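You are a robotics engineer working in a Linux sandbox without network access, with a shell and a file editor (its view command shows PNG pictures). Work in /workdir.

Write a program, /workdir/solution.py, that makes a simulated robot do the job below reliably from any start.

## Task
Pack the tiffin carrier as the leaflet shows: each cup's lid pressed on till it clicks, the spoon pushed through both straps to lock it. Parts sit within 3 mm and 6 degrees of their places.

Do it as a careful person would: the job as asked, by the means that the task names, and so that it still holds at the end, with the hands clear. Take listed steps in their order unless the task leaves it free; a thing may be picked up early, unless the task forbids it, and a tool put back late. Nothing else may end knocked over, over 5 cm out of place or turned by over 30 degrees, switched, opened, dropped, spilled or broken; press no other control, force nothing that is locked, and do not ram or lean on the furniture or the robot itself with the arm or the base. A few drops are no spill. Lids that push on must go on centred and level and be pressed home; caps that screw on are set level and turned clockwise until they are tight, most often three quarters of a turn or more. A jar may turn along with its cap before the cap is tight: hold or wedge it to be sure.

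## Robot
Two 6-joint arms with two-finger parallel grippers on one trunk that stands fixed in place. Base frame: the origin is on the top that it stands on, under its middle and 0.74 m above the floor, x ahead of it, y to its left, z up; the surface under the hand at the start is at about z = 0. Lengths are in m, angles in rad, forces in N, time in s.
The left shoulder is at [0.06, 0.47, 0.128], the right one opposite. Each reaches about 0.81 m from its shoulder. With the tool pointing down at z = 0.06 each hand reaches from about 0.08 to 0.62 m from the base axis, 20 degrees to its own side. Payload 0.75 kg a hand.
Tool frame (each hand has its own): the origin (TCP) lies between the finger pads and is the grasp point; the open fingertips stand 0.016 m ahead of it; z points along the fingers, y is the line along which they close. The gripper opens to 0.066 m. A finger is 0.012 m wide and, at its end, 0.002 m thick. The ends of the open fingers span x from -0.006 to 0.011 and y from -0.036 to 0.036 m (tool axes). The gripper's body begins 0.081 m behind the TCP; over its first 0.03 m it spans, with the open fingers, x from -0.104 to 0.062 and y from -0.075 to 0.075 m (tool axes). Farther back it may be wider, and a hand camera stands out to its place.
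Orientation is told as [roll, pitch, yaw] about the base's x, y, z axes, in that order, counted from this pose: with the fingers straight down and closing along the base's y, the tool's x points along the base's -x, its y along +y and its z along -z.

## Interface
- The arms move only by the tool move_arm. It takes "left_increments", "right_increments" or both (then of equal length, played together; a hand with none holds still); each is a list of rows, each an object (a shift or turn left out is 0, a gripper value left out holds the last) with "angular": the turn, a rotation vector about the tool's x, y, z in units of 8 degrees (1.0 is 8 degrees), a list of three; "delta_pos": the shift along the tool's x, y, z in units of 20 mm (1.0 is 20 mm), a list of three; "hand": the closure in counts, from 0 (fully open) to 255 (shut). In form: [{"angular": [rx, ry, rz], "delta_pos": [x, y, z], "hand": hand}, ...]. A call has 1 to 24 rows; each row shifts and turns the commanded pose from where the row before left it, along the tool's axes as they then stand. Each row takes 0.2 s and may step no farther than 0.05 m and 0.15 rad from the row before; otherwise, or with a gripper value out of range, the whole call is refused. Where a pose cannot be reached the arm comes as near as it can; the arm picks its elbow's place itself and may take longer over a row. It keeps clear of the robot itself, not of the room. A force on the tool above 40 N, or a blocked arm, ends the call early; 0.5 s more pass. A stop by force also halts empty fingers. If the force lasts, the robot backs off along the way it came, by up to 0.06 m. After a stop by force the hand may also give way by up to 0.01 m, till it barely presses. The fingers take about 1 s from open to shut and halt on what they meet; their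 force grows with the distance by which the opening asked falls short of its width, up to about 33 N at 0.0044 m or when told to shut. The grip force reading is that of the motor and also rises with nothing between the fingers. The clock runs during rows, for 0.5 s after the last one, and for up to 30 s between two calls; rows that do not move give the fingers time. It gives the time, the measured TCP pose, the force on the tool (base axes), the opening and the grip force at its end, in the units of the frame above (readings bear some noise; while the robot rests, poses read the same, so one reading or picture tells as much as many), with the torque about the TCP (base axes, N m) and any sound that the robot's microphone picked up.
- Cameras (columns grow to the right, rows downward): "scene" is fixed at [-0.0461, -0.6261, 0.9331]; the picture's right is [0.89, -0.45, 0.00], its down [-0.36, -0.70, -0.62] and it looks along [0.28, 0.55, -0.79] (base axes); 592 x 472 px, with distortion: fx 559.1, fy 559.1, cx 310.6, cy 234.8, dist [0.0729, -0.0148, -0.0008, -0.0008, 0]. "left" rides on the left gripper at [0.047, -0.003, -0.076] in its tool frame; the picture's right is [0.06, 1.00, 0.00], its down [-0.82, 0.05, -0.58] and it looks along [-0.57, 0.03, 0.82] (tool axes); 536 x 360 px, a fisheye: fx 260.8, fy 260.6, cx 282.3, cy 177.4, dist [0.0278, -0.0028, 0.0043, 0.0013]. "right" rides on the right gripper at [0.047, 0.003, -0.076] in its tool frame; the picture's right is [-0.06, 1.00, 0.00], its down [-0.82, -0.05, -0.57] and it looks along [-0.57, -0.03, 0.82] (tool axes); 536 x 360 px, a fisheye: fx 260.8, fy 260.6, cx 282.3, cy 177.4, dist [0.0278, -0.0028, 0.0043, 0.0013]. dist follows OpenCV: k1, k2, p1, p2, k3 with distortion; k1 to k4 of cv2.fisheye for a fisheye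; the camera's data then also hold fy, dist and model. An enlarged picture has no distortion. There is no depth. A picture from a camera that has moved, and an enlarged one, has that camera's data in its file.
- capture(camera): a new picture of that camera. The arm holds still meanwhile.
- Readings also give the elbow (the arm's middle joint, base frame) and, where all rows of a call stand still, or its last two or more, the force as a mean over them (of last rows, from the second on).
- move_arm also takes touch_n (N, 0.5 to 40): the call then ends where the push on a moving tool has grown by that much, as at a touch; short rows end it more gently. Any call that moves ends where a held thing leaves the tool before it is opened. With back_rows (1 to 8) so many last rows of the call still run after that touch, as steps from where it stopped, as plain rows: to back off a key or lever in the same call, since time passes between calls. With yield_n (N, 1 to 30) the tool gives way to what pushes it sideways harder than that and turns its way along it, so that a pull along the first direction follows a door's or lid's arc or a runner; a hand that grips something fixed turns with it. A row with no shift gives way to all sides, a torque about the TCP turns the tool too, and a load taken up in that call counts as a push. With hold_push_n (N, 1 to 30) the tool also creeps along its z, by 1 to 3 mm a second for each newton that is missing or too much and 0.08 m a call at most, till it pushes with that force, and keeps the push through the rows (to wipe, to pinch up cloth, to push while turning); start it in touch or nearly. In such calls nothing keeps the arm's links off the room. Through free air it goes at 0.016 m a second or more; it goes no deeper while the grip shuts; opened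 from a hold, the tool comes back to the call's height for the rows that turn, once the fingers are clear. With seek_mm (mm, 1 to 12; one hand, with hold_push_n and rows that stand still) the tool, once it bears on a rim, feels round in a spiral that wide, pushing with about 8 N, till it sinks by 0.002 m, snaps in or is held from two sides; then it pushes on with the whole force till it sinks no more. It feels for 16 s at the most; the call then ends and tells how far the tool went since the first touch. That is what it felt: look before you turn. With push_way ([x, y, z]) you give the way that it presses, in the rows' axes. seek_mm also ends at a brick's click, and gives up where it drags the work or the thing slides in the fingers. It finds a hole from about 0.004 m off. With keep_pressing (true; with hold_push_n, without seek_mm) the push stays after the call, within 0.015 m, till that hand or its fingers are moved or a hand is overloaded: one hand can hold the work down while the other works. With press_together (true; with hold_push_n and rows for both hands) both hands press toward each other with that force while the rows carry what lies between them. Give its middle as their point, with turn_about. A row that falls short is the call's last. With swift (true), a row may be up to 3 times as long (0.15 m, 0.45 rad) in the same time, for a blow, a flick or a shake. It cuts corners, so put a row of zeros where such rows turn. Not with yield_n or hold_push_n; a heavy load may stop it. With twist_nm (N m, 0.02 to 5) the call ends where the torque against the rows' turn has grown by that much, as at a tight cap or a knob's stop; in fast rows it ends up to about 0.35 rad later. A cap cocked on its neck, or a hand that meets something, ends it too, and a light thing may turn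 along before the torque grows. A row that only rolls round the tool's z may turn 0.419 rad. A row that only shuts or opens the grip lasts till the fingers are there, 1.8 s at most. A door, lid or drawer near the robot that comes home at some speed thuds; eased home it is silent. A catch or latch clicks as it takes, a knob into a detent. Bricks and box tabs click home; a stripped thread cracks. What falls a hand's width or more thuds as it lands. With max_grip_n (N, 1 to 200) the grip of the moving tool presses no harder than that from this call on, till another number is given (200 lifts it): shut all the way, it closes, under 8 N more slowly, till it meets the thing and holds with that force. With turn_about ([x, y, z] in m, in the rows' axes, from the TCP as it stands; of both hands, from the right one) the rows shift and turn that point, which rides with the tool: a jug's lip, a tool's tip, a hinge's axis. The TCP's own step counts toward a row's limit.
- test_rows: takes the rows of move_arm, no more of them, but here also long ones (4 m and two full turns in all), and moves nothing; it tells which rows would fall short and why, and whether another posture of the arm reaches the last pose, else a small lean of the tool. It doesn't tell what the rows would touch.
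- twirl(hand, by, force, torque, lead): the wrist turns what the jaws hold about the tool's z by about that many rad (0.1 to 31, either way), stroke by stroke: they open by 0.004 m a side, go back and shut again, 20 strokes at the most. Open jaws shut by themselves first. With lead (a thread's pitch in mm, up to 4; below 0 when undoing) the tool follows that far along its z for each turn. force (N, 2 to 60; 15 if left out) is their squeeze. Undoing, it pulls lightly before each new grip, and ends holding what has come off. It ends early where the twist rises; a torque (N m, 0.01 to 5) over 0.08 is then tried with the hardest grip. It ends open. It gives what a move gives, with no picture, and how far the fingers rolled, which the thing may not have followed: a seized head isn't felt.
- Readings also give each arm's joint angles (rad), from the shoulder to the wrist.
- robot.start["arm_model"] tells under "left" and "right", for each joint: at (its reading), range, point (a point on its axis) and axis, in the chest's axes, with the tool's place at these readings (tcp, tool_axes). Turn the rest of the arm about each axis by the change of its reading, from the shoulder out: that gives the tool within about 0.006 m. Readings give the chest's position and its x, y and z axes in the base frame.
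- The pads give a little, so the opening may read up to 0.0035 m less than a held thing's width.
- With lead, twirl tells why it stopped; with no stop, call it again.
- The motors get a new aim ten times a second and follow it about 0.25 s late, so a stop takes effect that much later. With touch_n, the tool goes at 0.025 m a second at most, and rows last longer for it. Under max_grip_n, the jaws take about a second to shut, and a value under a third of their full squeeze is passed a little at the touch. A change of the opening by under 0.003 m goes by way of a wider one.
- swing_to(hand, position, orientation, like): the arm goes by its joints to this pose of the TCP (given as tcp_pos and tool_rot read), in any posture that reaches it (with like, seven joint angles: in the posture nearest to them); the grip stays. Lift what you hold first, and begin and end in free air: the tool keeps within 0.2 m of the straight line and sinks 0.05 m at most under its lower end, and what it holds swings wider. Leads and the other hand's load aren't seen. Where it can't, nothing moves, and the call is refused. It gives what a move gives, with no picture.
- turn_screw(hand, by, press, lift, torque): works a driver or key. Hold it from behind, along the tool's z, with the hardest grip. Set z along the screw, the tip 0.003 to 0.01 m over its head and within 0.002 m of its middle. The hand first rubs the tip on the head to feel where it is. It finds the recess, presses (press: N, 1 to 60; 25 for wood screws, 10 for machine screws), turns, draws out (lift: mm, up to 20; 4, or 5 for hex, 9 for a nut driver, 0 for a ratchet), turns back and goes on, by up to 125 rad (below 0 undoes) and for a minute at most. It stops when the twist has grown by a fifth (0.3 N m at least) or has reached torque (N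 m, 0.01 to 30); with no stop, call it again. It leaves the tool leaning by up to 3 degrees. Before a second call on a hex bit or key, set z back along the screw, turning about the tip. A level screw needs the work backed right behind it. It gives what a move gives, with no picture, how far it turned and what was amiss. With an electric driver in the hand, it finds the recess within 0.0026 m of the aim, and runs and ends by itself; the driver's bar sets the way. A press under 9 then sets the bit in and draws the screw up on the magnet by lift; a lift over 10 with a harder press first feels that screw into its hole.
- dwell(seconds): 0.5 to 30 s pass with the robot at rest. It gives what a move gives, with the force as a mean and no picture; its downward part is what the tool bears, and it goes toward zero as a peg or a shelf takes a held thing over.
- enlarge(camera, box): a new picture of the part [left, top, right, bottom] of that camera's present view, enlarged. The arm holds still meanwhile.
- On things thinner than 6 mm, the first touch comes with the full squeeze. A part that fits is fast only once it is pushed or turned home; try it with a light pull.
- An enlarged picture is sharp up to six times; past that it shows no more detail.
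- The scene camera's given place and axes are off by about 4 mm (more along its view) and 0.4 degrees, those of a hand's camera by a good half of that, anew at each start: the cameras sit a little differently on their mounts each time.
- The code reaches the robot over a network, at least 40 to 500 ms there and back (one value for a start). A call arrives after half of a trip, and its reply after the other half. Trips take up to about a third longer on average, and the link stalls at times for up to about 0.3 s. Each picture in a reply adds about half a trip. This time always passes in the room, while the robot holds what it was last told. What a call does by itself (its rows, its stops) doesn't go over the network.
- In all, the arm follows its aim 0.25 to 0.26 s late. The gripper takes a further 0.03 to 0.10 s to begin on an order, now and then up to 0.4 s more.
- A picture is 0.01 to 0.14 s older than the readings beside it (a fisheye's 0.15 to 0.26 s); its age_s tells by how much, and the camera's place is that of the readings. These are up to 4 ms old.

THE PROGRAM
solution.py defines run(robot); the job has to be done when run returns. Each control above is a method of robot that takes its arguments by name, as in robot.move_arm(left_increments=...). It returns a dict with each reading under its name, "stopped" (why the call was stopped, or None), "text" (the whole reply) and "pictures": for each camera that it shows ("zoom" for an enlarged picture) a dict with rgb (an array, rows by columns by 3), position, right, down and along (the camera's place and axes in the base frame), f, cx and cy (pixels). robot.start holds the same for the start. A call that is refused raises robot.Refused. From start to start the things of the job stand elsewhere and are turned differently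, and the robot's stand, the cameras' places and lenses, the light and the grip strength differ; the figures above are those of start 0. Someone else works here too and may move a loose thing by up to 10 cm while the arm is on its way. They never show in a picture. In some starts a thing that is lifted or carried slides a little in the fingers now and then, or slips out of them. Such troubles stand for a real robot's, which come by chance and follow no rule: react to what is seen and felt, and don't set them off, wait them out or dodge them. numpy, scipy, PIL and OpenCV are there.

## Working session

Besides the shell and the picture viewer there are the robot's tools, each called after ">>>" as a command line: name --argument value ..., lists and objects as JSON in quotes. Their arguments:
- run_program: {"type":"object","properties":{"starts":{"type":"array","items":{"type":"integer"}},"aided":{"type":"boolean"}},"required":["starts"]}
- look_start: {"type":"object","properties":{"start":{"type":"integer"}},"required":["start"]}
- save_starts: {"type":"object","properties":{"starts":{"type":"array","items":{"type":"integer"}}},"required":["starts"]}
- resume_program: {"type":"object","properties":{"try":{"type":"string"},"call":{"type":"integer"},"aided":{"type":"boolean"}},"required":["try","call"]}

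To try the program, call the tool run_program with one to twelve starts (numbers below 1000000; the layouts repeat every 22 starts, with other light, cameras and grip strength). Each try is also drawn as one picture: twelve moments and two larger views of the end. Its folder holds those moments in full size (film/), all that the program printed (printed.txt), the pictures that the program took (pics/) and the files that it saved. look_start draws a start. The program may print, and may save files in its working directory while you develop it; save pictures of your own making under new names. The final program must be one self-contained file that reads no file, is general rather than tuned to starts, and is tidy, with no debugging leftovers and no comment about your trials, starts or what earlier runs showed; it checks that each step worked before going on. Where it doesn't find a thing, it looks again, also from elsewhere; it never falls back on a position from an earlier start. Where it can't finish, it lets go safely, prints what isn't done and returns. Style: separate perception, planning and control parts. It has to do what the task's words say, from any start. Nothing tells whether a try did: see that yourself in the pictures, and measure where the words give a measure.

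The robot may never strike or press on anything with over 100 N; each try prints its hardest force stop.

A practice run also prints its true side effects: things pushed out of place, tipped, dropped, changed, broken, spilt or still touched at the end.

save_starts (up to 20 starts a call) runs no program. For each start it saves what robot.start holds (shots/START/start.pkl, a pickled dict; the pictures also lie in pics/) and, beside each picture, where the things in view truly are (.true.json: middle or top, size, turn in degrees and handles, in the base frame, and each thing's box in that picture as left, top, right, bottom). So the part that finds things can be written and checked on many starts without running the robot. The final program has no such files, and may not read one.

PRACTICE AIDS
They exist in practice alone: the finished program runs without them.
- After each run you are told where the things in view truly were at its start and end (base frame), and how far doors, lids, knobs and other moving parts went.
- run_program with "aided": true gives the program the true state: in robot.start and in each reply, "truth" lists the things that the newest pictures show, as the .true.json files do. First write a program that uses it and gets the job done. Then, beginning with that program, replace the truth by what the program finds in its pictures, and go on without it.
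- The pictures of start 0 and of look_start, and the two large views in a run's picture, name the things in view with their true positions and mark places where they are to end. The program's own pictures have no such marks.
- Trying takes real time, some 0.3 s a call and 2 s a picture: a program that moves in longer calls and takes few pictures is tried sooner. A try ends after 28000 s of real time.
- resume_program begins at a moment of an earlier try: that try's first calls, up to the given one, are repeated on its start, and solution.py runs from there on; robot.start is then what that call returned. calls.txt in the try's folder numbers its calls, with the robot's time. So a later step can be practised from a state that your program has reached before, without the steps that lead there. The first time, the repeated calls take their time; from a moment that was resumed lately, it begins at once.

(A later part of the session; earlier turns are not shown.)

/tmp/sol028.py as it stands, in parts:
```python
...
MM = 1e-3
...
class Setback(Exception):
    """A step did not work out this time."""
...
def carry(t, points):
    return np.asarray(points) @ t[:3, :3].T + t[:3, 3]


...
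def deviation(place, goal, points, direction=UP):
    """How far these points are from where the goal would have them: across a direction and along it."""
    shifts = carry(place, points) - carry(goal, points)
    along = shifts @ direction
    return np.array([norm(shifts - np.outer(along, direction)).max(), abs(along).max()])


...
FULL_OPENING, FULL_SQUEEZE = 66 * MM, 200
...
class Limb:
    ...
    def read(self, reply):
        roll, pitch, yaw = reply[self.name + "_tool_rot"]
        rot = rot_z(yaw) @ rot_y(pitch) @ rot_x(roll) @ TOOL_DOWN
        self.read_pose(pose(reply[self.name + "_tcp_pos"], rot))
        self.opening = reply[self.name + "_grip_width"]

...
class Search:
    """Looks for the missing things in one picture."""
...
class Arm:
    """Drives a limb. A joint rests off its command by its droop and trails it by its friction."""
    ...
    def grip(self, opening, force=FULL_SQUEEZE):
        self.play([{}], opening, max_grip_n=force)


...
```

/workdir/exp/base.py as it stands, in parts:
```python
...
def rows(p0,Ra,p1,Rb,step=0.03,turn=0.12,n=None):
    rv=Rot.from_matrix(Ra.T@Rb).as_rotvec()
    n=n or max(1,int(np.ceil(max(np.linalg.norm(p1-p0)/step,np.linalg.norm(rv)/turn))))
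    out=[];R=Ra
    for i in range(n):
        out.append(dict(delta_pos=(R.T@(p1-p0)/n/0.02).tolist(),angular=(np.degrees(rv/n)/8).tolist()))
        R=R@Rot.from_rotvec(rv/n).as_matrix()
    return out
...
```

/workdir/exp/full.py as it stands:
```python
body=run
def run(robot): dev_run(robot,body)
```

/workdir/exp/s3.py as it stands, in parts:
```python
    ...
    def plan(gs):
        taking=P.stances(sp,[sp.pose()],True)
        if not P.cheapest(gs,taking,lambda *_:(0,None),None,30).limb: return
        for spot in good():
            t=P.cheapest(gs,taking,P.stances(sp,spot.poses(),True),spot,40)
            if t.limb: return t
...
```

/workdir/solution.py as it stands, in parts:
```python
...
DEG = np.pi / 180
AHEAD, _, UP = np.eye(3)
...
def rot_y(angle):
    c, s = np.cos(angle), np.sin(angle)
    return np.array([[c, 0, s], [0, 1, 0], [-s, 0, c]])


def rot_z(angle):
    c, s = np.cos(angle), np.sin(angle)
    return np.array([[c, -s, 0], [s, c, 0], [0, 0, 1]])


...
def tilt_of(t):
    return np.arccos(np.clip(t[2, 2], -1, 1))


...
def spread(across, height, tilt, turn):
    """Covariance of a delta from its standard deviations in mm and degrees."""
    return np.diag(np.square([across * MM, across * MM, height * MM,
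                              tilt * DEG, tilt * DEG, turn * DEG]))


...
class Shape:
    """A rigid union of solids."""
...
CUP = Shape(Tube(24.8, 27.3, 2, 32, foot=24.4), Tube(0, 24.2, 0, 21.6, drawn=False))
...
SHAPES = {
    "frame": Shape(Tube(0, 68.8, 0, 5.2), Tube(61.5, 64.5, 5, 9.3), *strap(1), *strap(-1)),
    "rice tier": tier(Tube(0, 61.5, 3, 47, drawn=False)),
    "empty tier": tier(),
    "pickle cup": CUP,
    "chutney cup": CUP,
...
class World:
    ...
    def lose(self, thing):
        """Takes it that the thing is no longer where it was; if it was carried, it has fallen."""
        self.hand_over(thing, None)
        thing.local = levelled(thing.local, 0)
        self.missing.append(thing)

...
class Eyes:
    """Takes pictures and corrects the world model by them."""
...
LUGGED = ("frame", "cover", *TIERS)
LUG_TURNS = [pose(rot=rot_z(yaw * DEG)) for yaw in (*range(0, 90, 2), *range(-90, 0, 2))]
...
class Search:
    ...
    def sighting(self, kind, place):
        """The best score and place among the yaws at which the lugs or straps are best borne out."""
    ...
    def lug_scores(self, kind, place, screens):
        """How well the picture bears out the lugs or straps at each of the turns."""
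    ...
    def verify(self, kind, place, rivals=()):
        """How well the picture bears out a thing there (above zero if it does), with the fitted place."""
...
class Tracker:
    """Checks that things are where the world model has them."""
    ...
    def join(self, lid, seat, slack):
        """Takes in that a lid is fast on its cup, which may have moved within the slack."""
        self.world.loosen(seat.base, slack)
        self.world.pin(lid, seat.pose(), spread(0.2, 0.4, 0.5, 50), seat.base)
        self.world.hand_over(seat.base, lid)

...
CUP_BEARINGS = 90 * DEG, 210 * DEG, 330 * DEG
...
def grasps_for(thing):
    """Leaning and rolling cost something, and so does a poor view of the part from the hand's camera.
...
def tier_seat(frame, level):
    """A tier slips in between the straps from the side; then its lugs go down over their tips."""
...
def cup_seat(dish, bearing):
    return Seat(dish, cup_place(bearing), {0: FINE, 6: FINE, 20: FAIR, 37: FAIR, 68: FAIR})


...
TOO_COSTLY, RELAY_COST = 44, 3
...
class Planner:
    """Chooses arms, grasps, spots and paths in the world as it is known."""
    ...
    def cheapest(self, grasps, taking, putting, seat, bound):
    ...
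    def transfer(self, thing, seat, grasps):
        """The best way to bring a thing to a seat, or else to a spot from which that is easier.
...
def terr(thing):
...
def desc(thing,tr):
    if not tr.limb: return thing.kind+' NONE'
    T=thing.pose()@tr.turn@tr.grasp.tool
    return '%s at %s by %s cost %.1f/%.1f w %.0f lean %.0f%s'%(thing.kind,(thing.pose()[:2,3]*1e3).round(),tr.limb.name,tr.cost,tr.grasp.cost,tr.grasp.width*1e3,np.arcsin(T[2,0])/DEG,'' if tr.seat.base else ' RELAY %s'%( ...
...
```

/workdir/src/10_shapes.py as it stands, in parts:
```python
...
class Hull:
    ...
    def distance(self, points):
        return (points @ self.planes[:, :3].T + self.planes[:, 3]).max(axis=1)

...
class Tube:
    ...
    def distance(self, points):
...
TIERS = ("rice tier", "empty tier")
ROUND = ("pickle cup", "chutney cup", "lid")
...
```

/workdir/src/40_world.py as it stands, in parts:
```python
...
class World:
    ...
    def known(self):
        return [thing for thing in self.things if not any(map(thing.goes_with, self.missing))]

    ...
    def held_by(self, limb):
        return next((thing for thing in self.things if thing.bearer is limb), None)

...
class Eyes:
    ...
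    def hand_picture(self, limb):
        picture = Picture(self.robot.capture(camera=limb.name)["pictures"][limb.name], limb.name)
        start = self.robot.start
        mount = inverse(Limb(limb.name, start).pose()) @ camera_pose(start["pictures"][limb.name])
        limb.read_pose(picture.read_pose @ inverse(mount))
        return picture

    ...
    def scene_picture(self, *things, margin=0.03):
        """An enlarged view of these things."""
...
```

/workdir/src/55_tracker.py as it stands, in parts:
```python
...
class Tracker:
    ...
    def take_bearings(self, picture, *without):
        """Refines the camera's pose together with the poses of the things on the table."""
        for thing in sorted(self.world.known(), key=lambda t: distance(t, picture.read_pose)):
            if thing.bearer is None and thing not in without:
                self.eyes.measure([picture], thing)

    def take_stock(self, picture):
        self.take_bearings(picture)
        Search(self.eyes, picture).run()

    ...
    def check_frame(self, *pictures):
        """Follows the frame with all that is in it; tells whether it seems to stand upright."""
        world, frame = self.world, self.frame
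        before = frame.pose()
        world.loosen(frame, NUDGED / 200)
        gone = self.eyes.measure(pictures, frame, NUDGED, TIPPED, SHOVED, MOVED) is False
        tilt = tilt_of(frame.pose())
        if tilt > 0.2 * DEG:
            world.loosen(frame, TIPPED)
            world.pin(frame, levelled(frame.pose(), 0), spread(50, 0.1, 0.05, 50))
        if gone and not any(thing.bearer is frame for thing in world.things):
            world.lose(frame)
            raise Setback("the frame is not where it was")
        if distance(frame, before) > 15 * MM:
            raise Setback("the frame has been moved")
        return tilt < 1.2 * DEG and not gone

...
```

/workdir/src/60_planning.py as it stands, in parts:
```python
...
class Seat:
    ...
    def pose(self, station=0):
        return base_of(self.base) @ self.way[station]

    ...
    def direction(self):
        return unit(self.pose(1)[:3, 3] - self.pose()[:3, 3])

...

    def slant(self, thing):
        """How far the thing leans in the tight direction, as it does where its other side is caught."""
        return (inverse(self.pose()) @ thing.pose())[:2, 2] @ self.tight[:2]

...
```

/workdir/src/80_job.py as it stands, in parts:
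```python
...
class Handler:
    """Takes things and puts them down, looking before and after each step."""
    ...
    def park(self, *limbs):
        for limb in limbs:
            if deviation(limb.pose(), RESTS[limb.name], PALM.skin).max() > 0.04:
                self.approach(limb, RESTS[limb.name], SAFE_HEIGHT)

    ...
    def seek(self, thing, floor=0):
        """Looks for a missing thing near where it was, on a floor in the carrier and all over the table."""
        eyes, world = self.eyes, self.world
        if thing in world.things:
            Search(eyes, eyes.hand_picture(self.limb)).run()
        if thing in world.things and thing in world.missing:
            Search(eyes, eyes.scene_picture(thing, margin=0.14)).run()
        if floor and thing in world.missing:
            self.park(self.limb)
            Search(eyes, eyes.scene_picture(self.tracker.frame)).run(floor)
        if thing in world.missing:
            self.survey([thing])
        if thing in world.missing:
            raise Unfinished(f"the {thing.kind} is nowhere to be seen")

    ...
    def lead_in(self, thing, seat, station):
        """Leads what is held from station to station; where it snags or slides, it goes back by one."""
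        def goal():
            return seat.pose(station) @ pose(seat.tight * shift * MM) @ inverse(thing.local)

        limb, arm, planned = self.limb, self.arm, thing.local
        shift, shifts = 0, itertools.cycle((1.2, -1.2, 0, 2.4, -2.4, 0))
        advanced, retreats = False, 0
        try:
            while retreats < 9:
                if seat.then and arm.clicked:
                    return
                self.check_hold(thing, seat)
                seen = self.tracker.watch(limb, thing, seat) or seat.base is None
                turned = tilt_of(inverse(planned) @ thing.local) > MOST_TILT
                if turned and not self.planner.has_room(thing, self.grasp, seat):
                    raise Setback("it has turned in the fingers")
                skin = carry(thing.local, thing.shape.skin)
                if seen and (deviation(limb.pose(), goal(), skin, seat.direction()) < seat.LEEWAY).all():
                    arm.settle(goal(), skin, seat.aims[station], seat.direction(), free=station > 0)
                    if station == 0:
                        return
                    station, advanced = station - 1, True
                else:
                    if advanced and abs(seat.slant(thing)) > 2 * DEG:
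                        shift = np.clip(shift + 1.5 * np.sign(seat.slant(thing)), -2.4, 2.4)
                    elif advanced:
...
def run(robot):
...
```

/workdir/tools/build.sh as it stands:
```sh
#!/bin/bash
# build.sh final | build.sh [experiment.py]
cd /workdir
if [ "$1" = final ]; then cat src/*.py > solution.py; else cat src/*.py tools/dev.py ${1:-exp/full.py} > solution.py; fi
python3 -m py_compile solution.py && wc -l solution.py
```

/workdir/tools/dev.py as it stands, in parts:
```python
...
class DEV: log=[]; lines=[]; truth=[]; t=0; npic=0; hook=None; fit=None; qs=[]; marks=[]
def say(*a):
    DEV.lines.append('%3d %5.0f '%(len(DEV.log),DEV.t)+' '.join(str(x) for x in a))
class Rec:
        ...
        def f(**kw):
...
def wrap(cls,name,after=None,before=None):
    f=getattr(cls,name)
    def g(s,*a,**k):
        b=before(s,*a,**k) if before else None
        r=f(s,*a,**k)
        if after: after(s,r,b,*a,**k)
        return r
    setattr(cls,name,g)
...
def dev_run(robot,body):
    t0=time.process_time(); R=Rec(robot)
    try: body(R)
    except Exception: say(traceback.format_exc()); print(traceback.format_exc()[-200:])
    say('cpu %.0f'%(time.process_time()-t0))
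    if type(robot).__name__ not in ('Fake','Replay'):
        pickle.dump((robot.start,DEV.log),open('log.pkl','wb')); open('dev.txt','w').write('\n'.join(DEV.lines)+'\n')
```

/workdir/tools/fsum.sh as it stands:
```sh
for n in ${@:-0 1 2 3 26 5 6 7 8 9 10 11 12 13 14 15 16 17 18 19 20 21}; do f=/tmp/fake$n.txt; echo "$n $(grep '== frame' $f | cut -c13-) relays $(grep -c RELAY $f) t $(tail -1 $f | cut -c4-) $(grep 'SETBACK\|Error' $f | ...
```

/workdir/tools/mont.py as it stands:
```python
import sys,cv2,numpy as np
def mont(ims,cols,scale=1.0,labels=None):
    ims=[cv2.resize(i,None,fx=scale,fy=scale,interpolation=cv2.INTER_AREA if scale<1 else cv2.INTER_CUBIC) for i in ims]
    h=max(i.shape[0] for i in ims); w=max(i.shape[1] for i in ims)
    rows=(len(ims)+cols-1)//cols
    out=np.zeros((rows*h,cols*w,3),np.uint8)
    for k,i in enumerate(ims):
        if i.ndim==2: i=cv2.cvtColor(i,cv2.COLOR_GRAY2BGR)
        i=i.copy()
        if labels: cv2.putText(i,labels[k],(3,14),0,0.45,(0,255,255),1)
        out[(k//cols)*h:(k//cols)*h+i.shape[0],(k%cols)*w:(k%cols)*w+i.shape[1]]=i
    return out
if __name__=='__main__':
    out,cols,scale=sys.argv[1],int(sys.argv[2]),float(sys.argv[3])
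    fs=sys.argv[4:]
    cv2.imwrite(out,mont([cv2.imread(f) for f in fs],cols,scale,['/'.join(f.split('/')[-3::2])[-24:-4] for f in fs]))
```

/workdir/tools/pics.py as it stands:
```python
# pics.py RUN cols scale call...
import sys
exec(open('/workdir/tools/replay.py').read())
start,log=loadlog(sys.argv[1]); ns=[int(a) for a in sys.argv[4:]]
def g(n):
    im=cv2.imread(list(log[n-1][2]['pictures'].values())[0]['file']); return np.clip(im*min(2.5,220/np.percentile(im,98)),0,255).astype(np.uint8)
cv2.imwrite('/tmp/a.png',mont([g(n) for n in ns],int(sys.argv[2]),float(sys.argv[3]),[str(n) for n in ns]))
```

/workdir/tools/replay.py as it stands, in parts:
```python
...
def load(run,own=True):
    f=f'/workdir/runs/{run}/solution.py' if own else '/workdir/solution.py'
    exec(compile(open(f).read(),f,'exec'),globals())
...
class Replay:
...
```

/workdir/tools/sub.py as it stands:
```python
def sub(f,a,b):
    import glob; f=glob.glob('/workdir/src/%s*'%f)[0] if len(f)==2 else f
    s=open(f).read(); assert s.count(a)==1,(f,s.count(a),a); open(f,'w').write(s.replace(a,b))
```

```bash
cd /workdir; export OMP_NUM_THREADS=1 OPENBLAS_NUM_THREADS=1; python3 - <<'E'
import sys; sys.path.insert(0,'tools')
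from sub import sub
sub('60','''    def slant(self, thing):''','''    def snags(self, tool, goal, points):
        """Whether these points of the tool are beside the goal or lag behind it; being ahead does no harm."""
        lag = (carry(tool, points) - carry(goal, points)) @ self.direction()
        return max(deviation(tool, goal, points, self.direction())[0], lag.max()) > self.LEEWAY

    def slant(self, thing):''')
sub('80','''if seen and (deviation(limb.pose(), goal(), skin, seat.direction()) < seat.LEEWAY).all():''','''if seen and not seat.snags(limb.pose(), goal(), skin):''')
sub('80','where it snags or slides, it goes','where it snags, it goes')
sub('55','''        if gone and not any(thing.bearer is frame for thing in world.things):
''','''        if gone and not any(thing.kind in TIERS and distance(thing, before) < 50 * MM
                            and thing.pose()[2, 3] < frame.shape.high[2] for thing in world.things):
''')
sub('80','''            Search(eyes, eyes.scene_picture(self.tracker.frame)).run(floor)
''','''            picture = eyes.scene_picture(self.tracker.frame, margin=0.05)
            self.tracker.check_frame(picture)
            Search(eyes, picture).run(floor)
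''')
E
cat > exp/r29.py <<'E'
# state of the world at a call plus the later search pictures -> /tmp/st_RUN.pkl
exec(open('/workdir/tools/replay.py').read())
name,c0,c1=sys.argv[1],int(sys.argv[2]),int(sys.argv[3]); load(name)
import copy
out=[]
def b(s,*a):
    if len(DEV.log)>=c0:
        w=s.world; g=w.ground; w.ground=None
        out.append((len(DEV.log),pickle.dumps((w,s.picture)),g.points,DEV.truth)); w.ground=g
wrap(Search,'run',None,b)
R=Replay(name,c1)
try: run(R)
except Halt: pass
pickle.dump((R.start,out),open('/tmp/st_%s.pkl'%name,'wb')); print([o[0] for o in out])
E
python3 exp/r29.py 032_start182 559 620 | tail -3 & python3 exp/r29.py 035_start207 77 100 | tail -3; wait; python3 tools/pics.py 032_start182 3 1 560 561 
```

```text
rice tier: the arm stopped in row 5 (left hand): the held thing left the tool; the commanded pose is now the measured one
[78, 79, 92, 95, 99]
chutney cup: the arm stopped in row 8 (left hand): the held thing left the tool; the commanded pose is now the measured one
chutney cup: it has slipped out of the fingers
[560, 561, 564, 573, 577, 581, 584, 588, 597, 600, 609, 613]
```

View /tmp/a.png

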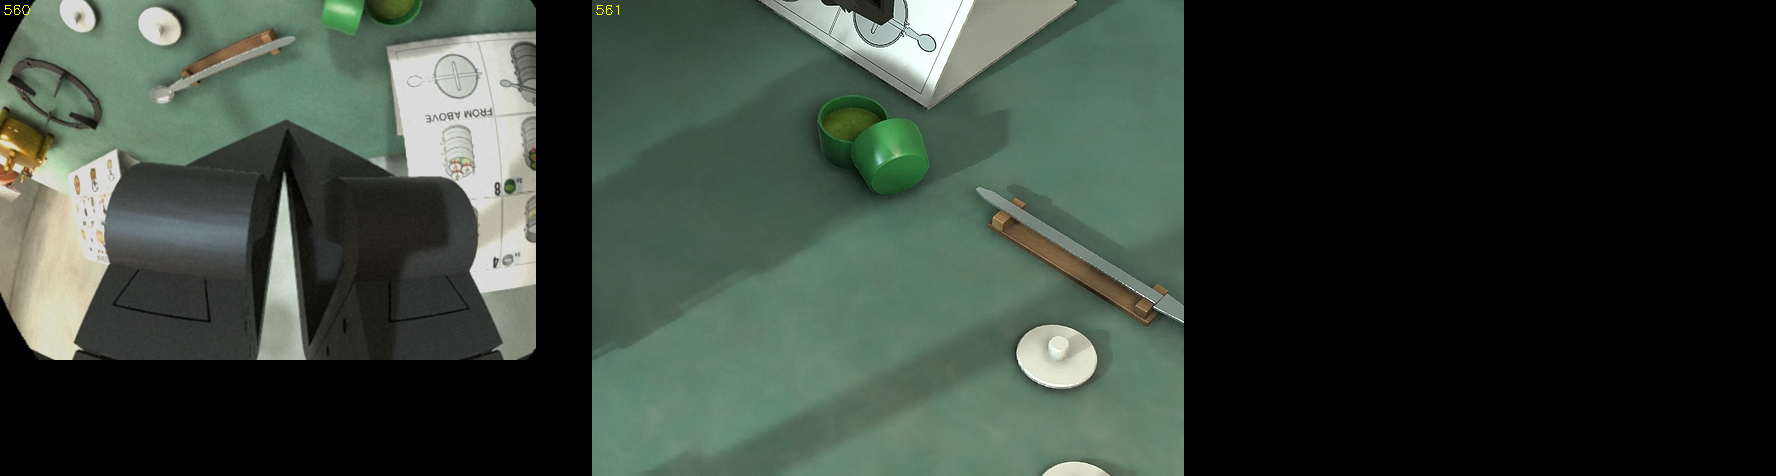

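```bash
cd /workdir; export OMP_NUM_THREADS=1 OPENBLAS_NUM_THREADS=1; bash tools/build.sh; cat > exp/r30.py <<'E'
exec(open('/workdir/solution.py').read())
start,out=pickle.load(open('/tmp/st_035_start207.pkl','rb'))
class R: pass
R.start=start
for c,blob,g,DEV.truth in out[1:3]:
    w,pic=pickle.loads(blob); w.ground=ConvexHull(g)
    eyes=Eyes(R,w); T=Tracker(eyes); w.missing.remove(T.frame)
    tier=next(t for t in w.things if t.kind=='rice tier')
    print(c,tier.bearer,[t.kind for t in w.missing])
    w.lose(tier)
    for k in range(2):
        try: print(T.check_frame(pic))
        except Setback as e: print(e)
    Search(eyes,pic).run(0.005); print([t.kind for t in w.missing],terr(tier),terr(T.frame),tier.pose()[:3,3]*1e3)
    print(desc(tier,Planner(w).transfer(tier,tier_seat(T.frame,0),grasps_for(tier))))
print('\n'.join(DEV.lines))
start,out=pickle.load(open('/tmp/st_032_start182.pkl','rb'))
c,blob,g,DEV.truth=out[3]
w,pic=pickle.loads(blob); w.ground=ConvexHull(g); P=Planner(w)
cup=w.missing[0]; dish=max((t for t in w.things if t.kind in TIERS),key=lambda t:t.pose()[2,3])
for x,y in (0.496,0.0),(0.35,0.1),(0.3,-0.1),(0.35,0.35):
    res=[]
    for yaw in range(0,360,45):
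        cup.local=pose([x,y,0],rot_z(yaw*DEG))@pose(UP*24.2*MM,rot_y(84.5*DEG))
        tr=P.transfer(cup,cup_seat(dish,CUP_BEARINGS[1]+np.pi),grasps_for(cup))
        if not tr.limb: tr=P.transfer(cup,cup_seat(dish,CUP_BEARINGS[1]),grasps_for(cup))
        res.append('%s%.0f/w%.0f'%(tr.limb.name[0],tr.cost,tr.grasp.width*1e3) if tr.limb else '-')
    print(x,y,res,flush=True)
E
time timeout 400 python3 exp/r30.py
```

```text
2423 solution.py
79 <__main__.Limb object at 0x7f5d1ade8d70> []
the frame has been moved
True
['rice tier'] err [ 7.6 -4.3 -5. ] yaw -0.9 tilt 0.0/0 err [ 6.8  1.7 -0.3] yaw -0.5 tilt 0.0/0 [382.6 198.7  -0. ]
rice tier at [383. 199.] by left cost 2.3/0.8 w 3 lean 12
92 <__main__.Limb object at 0x7f5d1ada34d0> []
the frame has been moved
True
[] err [ 0.9 -6.7  0. ] yaw -26.2 tilt 0.0/0 err [-0.4 -8.  -0.3] yaw -1.0 tilt 0.1/0 [375.9 196.3   5. ]
rice tier at [376. 196.] by left cost 2.8/1.0 w 3 lean 0
  0     0    see frame True n 369 q s57 sur 0 [-18.9   6.    0. ] [-0.  -0.   0.8] err [ 6.8  1.7 -0.3] yaw -0.5 tilt 0.0/0
  0     0 ** SETBACK the frame has been moved
  0     0    see frame True n 369 q s58/s58/s57/s58/s59 sur 0 [ 0. -0.  0.] [-0. -0. -0.] err [ 6.8  1.7 -0.3] yaw -0.5 tilt 0.0/0
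  0     0 == plan rice tier at [383. 199.] by left cost 2.3/0.8 w 3 lean 12 cpu 0
  0     0    see frame True n 539 q s65 sur 0 [-26.1  -3.8   0. ] [-0.  -0.   0.4] err [-0.3 -8.  -0.3] yaw -1.0 tilt 0.0/0
  0     0 ** SETBACK the frame has been moved
  0     0    see frame True n 539 q s66/s66 sur 0 [-0.  -0.1  0. ] [-0.  0. -0.] err [-0.4 -8.  -0.3] yaw -1.0 tilt 0.1/0
  0     0 == plan rice tier at [376. 196.] by left cost 2.8/1.0 w 3 lean 0 cpu 0
0.496 0.0 ['-', '-', 'l8/w54', 'l7/w3', 'r7/w3', 'r7/w3', 'r7/w3', '-']
0.35 0.1 ['l8/w54', 'l4/w3', 'l4/w3', 'l11/w54', 'r12/w54', 'r7/w3', 'r7/w3', 'r7/w54']
0.3 -0.1 ['r8/w54', 'l4/w3', 'l6/w3', 'r7/w54', 'r7/w3', 'r7/w3', 'r7/w3', 'r7/w54']
0.35 0.35 ['l7/w54', 'l4/w3', 'l4/w3', 'l5/w3', 'l4/w3', 'l13/w54', 'l5/w3', 'l7/w54']
real	0m49.123s
user	0m48.307s
sys	0m0.248s
```

```bash
cd /workdir; export OMP_NUM_THREADS=1 OPENBLAS_NUM_THREADS=1; python3 - <<'E'
import sys; sys.path.insert(0,'tools')
from sub import sub
sub('10','''SPOON_REST = Shape(''','''CUP_ON_SIDE = pose([-16 * MM, 0, 24.1 * MM], rot_y(84 * DEG))
SPOON_REST = Shape(''')
sub('50','''        """The best score and place among the yaws at which the lugs or straps are best borne out."""
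        if kind not in LUGGED:
            return self.verify(kind, place)
        scores = self.lug_scores(kind, place, [])
        tops = np.flatnonzero((scores >= np.roll(scores, 1)) & (scores >= np.roll(scores, -1)))
        return max((self.verify(kind, place @ LUG_TURNS[k]) for k in tops[np.argsort(-scores[tops])[:3]]),
                   key=lambda sighting: sighting.score)
''','''        """The best score and place among the likeliest turns; a cup that was lost may lie on its side."""
        turns, lost = [pose()], {thing.kind for thing in self.world.missing if thing in self.world.things}
        if kind in LUGGED:
            scores = self.lug_scores(kind, place, [])
            tops = np.flatnonzero((scores >= np.roll(scores, 1)) & (scores >= np.roll(scores, -1)))
            turns = [LUG_TURNS[k] for k in tops[np.argsort(-scores[tops])[:3]]]
        elif SHAPES[kind] is CUP and kind in lost and self.verify(kind, place).score <= 0:
            turns = [pose(rot=rot_z(yaw * DEG)) @ CUP_ON_SIDE for yaw in range(0, 360, 24)]
        return max((self.verify(kind, place @ turn) for turn in turns), key=lambda sighting: sighting.score)
''')
sub('50','''                                else (spread(3, 0.1, 0.5, 2), 0.55, 0.2))''','''                                else (spread(10, 0.1, 0.5, 8), 0.62, 0.2) if toppled(place)
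                                else (spread(3, 0.1, 0.5, 2), 0.55, 0.2))''')
sub('00','''def deviation(''','''def toppled(place):
    return tilt_of(place) > 60 * DEG


def deviation(''')
sub('60','''            if held is None or held.kind in ("lid", "spoon"):''','''            if held is None or held.kind in ("lid", "spoon") or toppled(held.pose()):''')
sub('60','''        Fingers that are wide open find room only on the table.
        """''','''        Fingers that are wide open find room only on the table, but only they can take a toppled cup.
        """''')
sub('60','''        best = self.cheapest(slim, taking, putting, seat, TOO_COSTLY)
''','''        grasps = [grasp for grasp in grasps if not (grasp in slim and toppled(thing.pose()))]
        best = self.cheapest([grasp for grasp in grasps if grasp in slim], taking, putting, seat, TOO_COSTLY)
''')
E
bash tools/build.sh; cat > exp/r31.py <<'E'
exec(open('/workdir/solution.py').read())
class R: pass
R.start,out=pickle.load(open('/tmp/st_032_start182.pkl','rb'))
wrap(Search,'sighting',lambda s,r,b,k,p: print('    seed',p[:2,3]*1e3,'%.2f'%r.score,r.place[:3,3]*1e3,'%.0f'%(np.arctan2(r.place[1,2],r.place[0,2])/DEG)) if r.score>-0.15 else print('.',end=''))
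for c,blob,g,DEV.truth in out:
    w,pic=pickle.loads(blob); w.ground=ConvexHull(g); cup=w.missing[0]; t=time.time()
    Search(Eyes(R,w),pic).run(); print(c,pic.camera,len(w.missing),terr(cup),'%.1fs'%(time.time()-t))
E
python3 exp/r31.py
```

```text
2432 solution.py
    seed [494.8  79.2] 0.07 [475.2  72.8  24.1] 41
    seed [502.8  16.8] 0.10 [477.9  19.6  24.1] 59
    seed [493.2  39.2] 0.20 [477.9  19.7  24.1] 59
.560 left 1 err far 1.1s
    seed [496.4  77.6] 0.06 [493.8  76.4   0. ] 0
    seed [488.4  37.6] 0.36 [477.7  19.1  24.1] 57
    seed [470.8  56.8] 0.35 [478.5  18.7  24.1] 60
    seed [470.8  20. ] 0.32 [477.7  18.8  24.1] 58
    seed [474.   69.6] 0.35 [478.7  18.8  24.1] 60
    seed [496.4  47.2] 0.34 [478.   19.1  24.1] 58
    seed [470.8   5.6] 0.33 [477.7  18.9  24.1] 58
    seed [520.4 119.2] -0.10 [521.1  97.9  24.1] -142
    seed [528.4  93.6] 0.05 [472.4  60.2  24.1] 33
    seed [528.4  82.4] 0.01 [472.5  60.2  24.1] 39
    seed [512.4  32.8] 0.35 [478.   19.1  24.1] 58
    seed [445.2  71.2] 0.06 [474.5  58.3  24.1] 57
    seed [510.8 122.4] -0.07 [514.3  76.1  24.1] 104
561 scene 1 err far 4.4s
564 scene 1 err far 0.3s
    seed [496.4  77.6] 0.10 [493.8  76.8   0. ] 0
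    seed [491.6  37.6] 0.27 [477.9  19.1  24.1] 57
573 scene 1 err far 0.7s
.    seed [483.6 108. ] 0.02 [480.5  87.6  24.1] 31
    seed [494.8 130.4] 0.12 [478.6 104.8  24.1] -59
    seed [490.   95.2] 0.01 [482.7  83.7  24.1] 33
577 left 1 err far 0.6s
581 right 1 err far 0.2s
584 right 1 err far 0.2s
588 left 1 err far 0.2s
    seed [494.8  77.6] 0.05 [493.7  76.6   0. ] 0
    seed [488.4  37.6] 0.29 [477.9  19.1  24.1] 57
597 scene 1 err far 0.8s
    seed [496.4  79.2] 0.06 [494.1  77.3   0. ] 0
    seed [488.4  95.2] 0.00 [486.  104.   24.1] -134
600 left 1 err far 0.4s
    seed [496.4  77.6] 0.08 [493.8  76.6   0. ] 0
    seed [493.2  37.6] 0.29 [477.9  19.1  24.1] 57
    seed [475.6  24.8] 0.32 [478.6  18.6  24.1] 60
609 scene 1 err far 1.2s
613 left 1 err far 0.2s
```

```bash
cd /workdir; export OMP_NUM_THREADS=1 OPENBLAS_NUM_THREADS=1; python3 - <<'E'
import sys; sys.path.insert(0,'tools')
from sub import sub
sub('50','spread(10, 0.1, 0.5, 8), 0.62, 0.2)','spread(10, 0.1, 0.5, 8), 0.76, 0.2)')
sub('50','''        turns, lost = [pose()], {thing.kind for thing in self.world.missing if thing in self.world.things}
''','''        turns, lost = [pose()], {thing.kind for thing in self.world.lost()}
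''')
sub('40','''    def loose(self, kind):''','''    def lost(self):
        return [thing for thing in self.things if thing in self.missing]

    def loose(self, kind):''')
sub('55','''        self.take_bearings(picture)
        Search(self.eyes, picture).run()

    def review(self, picture, place, without):
        """Checks the things around a place; one that is not seen counts as moved if it shows up elsewhere."""
        world = self.world
        unseen = [thing for thing in world.known()
                  if thing.bearer is None and thing not in (without, self.frame) and distance(thing, place) < 0.15
''','''        """Looks for what is missing; a thing that was lost may have pushed others aside."""
        self.take_bearings(picture)
        for thing in self.world.lost():
            self.review(picture, thing.pose(), thing, reach=0.3)
        Search(self.eyes, picture).run()

    def review(self, picture, place, without, reach=0.15):
        """Checks the things around a place; one that is not seen counts as moved if it shows up elsewhere."""
        world = self.world
        unseen = [thing for thing in world.known()
                  if thing.bearer is None and thing not in (without, self.frame) and distance(thing, place) < reach
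''')
sub('80','''        eyes, world = self.eyes, self.world
        if thing in world.things:
            Search(eyes, eyes.hand_picture(self.limb)).run()
        if thing in world.things and thing in world.missing:
            Search(eyes, eyes.scene_picture(thing, margin=0.14)).run()
        if floor and thing in world.missing:
            self.park(self.limb)
            picture = eyes.scene_picture(self.tracker.frame, margin=0.05)
            self.tracker.check_frame(picture)
''','''        eyes, world, tracker = self.eyes, self.world, self.tracker
        if thing in world.lost():
            tracker.take_stock(eyes.hand_picture(self.limb))
        if thing in world.lost():
            tracker.take_stock(eyes.scene_picture(thing, margin=0.14))
        if floor and thing in world.missing:
            self.park(self.limb)
            picture = eyes.scene_picture(tracker.frame, margin=0.05)
            tracker.check_frame(picture)
''')
E
bash tools/build.sh; sed -i "s/^wrap(Search.*//; s/Search(Eyes(R,w),pic).run();/T=Tracker.__new__(Tracker); T.eyes=Eyes(R,w); T.world=w; T.frame=next(t for t in w.things if t.kind=='frame'); T.take_stock(pic);/" exp/r31.py; cat >> exp/r31.py <<'E'
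    if c==561:
        dish=max((t for t in w.things if t.kind in TIERS),key=lambda t:t.pose()[2,3])
        print([terr(t) for t in w.loose('chutney cup')],[desc(cup,Planner(w).transfer(cup,cup_seat(dish,CUP_BEARINGS[1]+s),grasps_for(cup))) for s in (0,np.pi)])
E
python3 exp/r31.py
```

```text
2438 solution.py
560 left 0 err [-8.8  6.5  0.8] tilt 84.0/83 1.5s
561 scene 0 err [-9.7  6.4  0.8] tilt 84.0/83 4.7s
['err [-9.7  6.4  0.8] tilt 84.0/83', 'err [-11.8   4.3  -0.1] tilt 0.0/0'] ['chutney cup NONE', 'chutney cup NONE']
564 scene 1 err far 0.5s
573 scene 0 err [-9.6  6.5  0.8] tilt 84.0/83 1.4s
577 left 1 err far 0.7s
581 right 1 err far 0.4s
584 right 1 err far 0.3s
588 left 1 err far 0.4s
597 scene 0 err [-9.4  6.5  0.8] tilt 84.0/83 1.5s
600 left 1 err far 0.7s
609 scene 0 err [-9.5  6.5  0.8] tilt 84.0/83 2.0s
613 left 1 err far 0.3s
```

```bash
cd /workdir; cat > exp/inj.py <<'E'
body=run
class INJ: plan={}; now=False; ops=0
_send,_play,_fill=Arm.send,Arm.play,Handler.fill
def fill(s,seat,thing):
    INJ.ops+=1; r=INJ.rng
    if thing.kind!='lid' and INJ.ops>=INJ.first and r.random()<(0.35 if thing.kind in ROUND else 0.55):
        INJ.plan[thing]=['carry'] if r.random()<0.65 else ['lead',int(r.integers(1,2*len(seat.way)//2+1))]
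    return _fill(s,seat,thing)
def send(s,commands,opening=None):
    held=s.world.held_by(s.limb); p=INJ.plan.get(held); st=[f.name for f in traceback.extract_stack()]
    if p and p[0]=='lead' and 'lead_in' in st: p[1]-=1
    if p and (p[0]=='carry' and 'approach' in st and len(commands)>9 or p[0]=='lead' and p[1]==0):
        del INJ.plan[held]; k=int(INJ.rng.integers(5,len(commands)-1)) if p[0]=='carry' else len(commands)
        INJ.now=True; _send(s,commands[:k]); say('## INJECTED',held.kind,p[0],k,len(commands),s.limb.pose()[:3,3]*1e3); s.grip(0)
        print('inj',held.kind,p[0],'%.2f'%s.limb.pose()[2,3])
        raise Setback('-')
    return _send(s,commands,opening)
def play(s,rows,opening,**o):
    if INJ.now: INJ.now=False; rows[max(0,len(rows)-2)]['hand']=int(255*(1-min(0.066,s.limb.opening+0.012)/FULL_OPENING))
    return _play(s,rows,opening,**o)
Arm.send,Arm.play,Handler.fill=send,play,fill
_print=print
def print(*a):
    if not str(a[0]).endswith((': -','out of the fingers','they seemed')): _print(*a)
def run(robot):
    INJ.rng=np.random.default_rng(int(robot.start['pictures']['scene']['rgb'].sum())); INJ.first=INJ.rng.choice([0,0,9,13])
    dev_run(robot,body)
E
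export OMP_NUM_THREADS=1 OPENBLAS_NUM_THREADS=1; bash tools/build.sh; timeout 200 python3 tools/fake.py 12 > /tmp/fake.out; bash tools/fsum.sh 12 | tail -3; bash tools/build.sh exp/inj.py
```

```text
2438 solution.py
12  frame [201. 302.] 9 relays 1 t    887 cpu 20  1 ' object has no attribute 'en 
2463 solution.py
```

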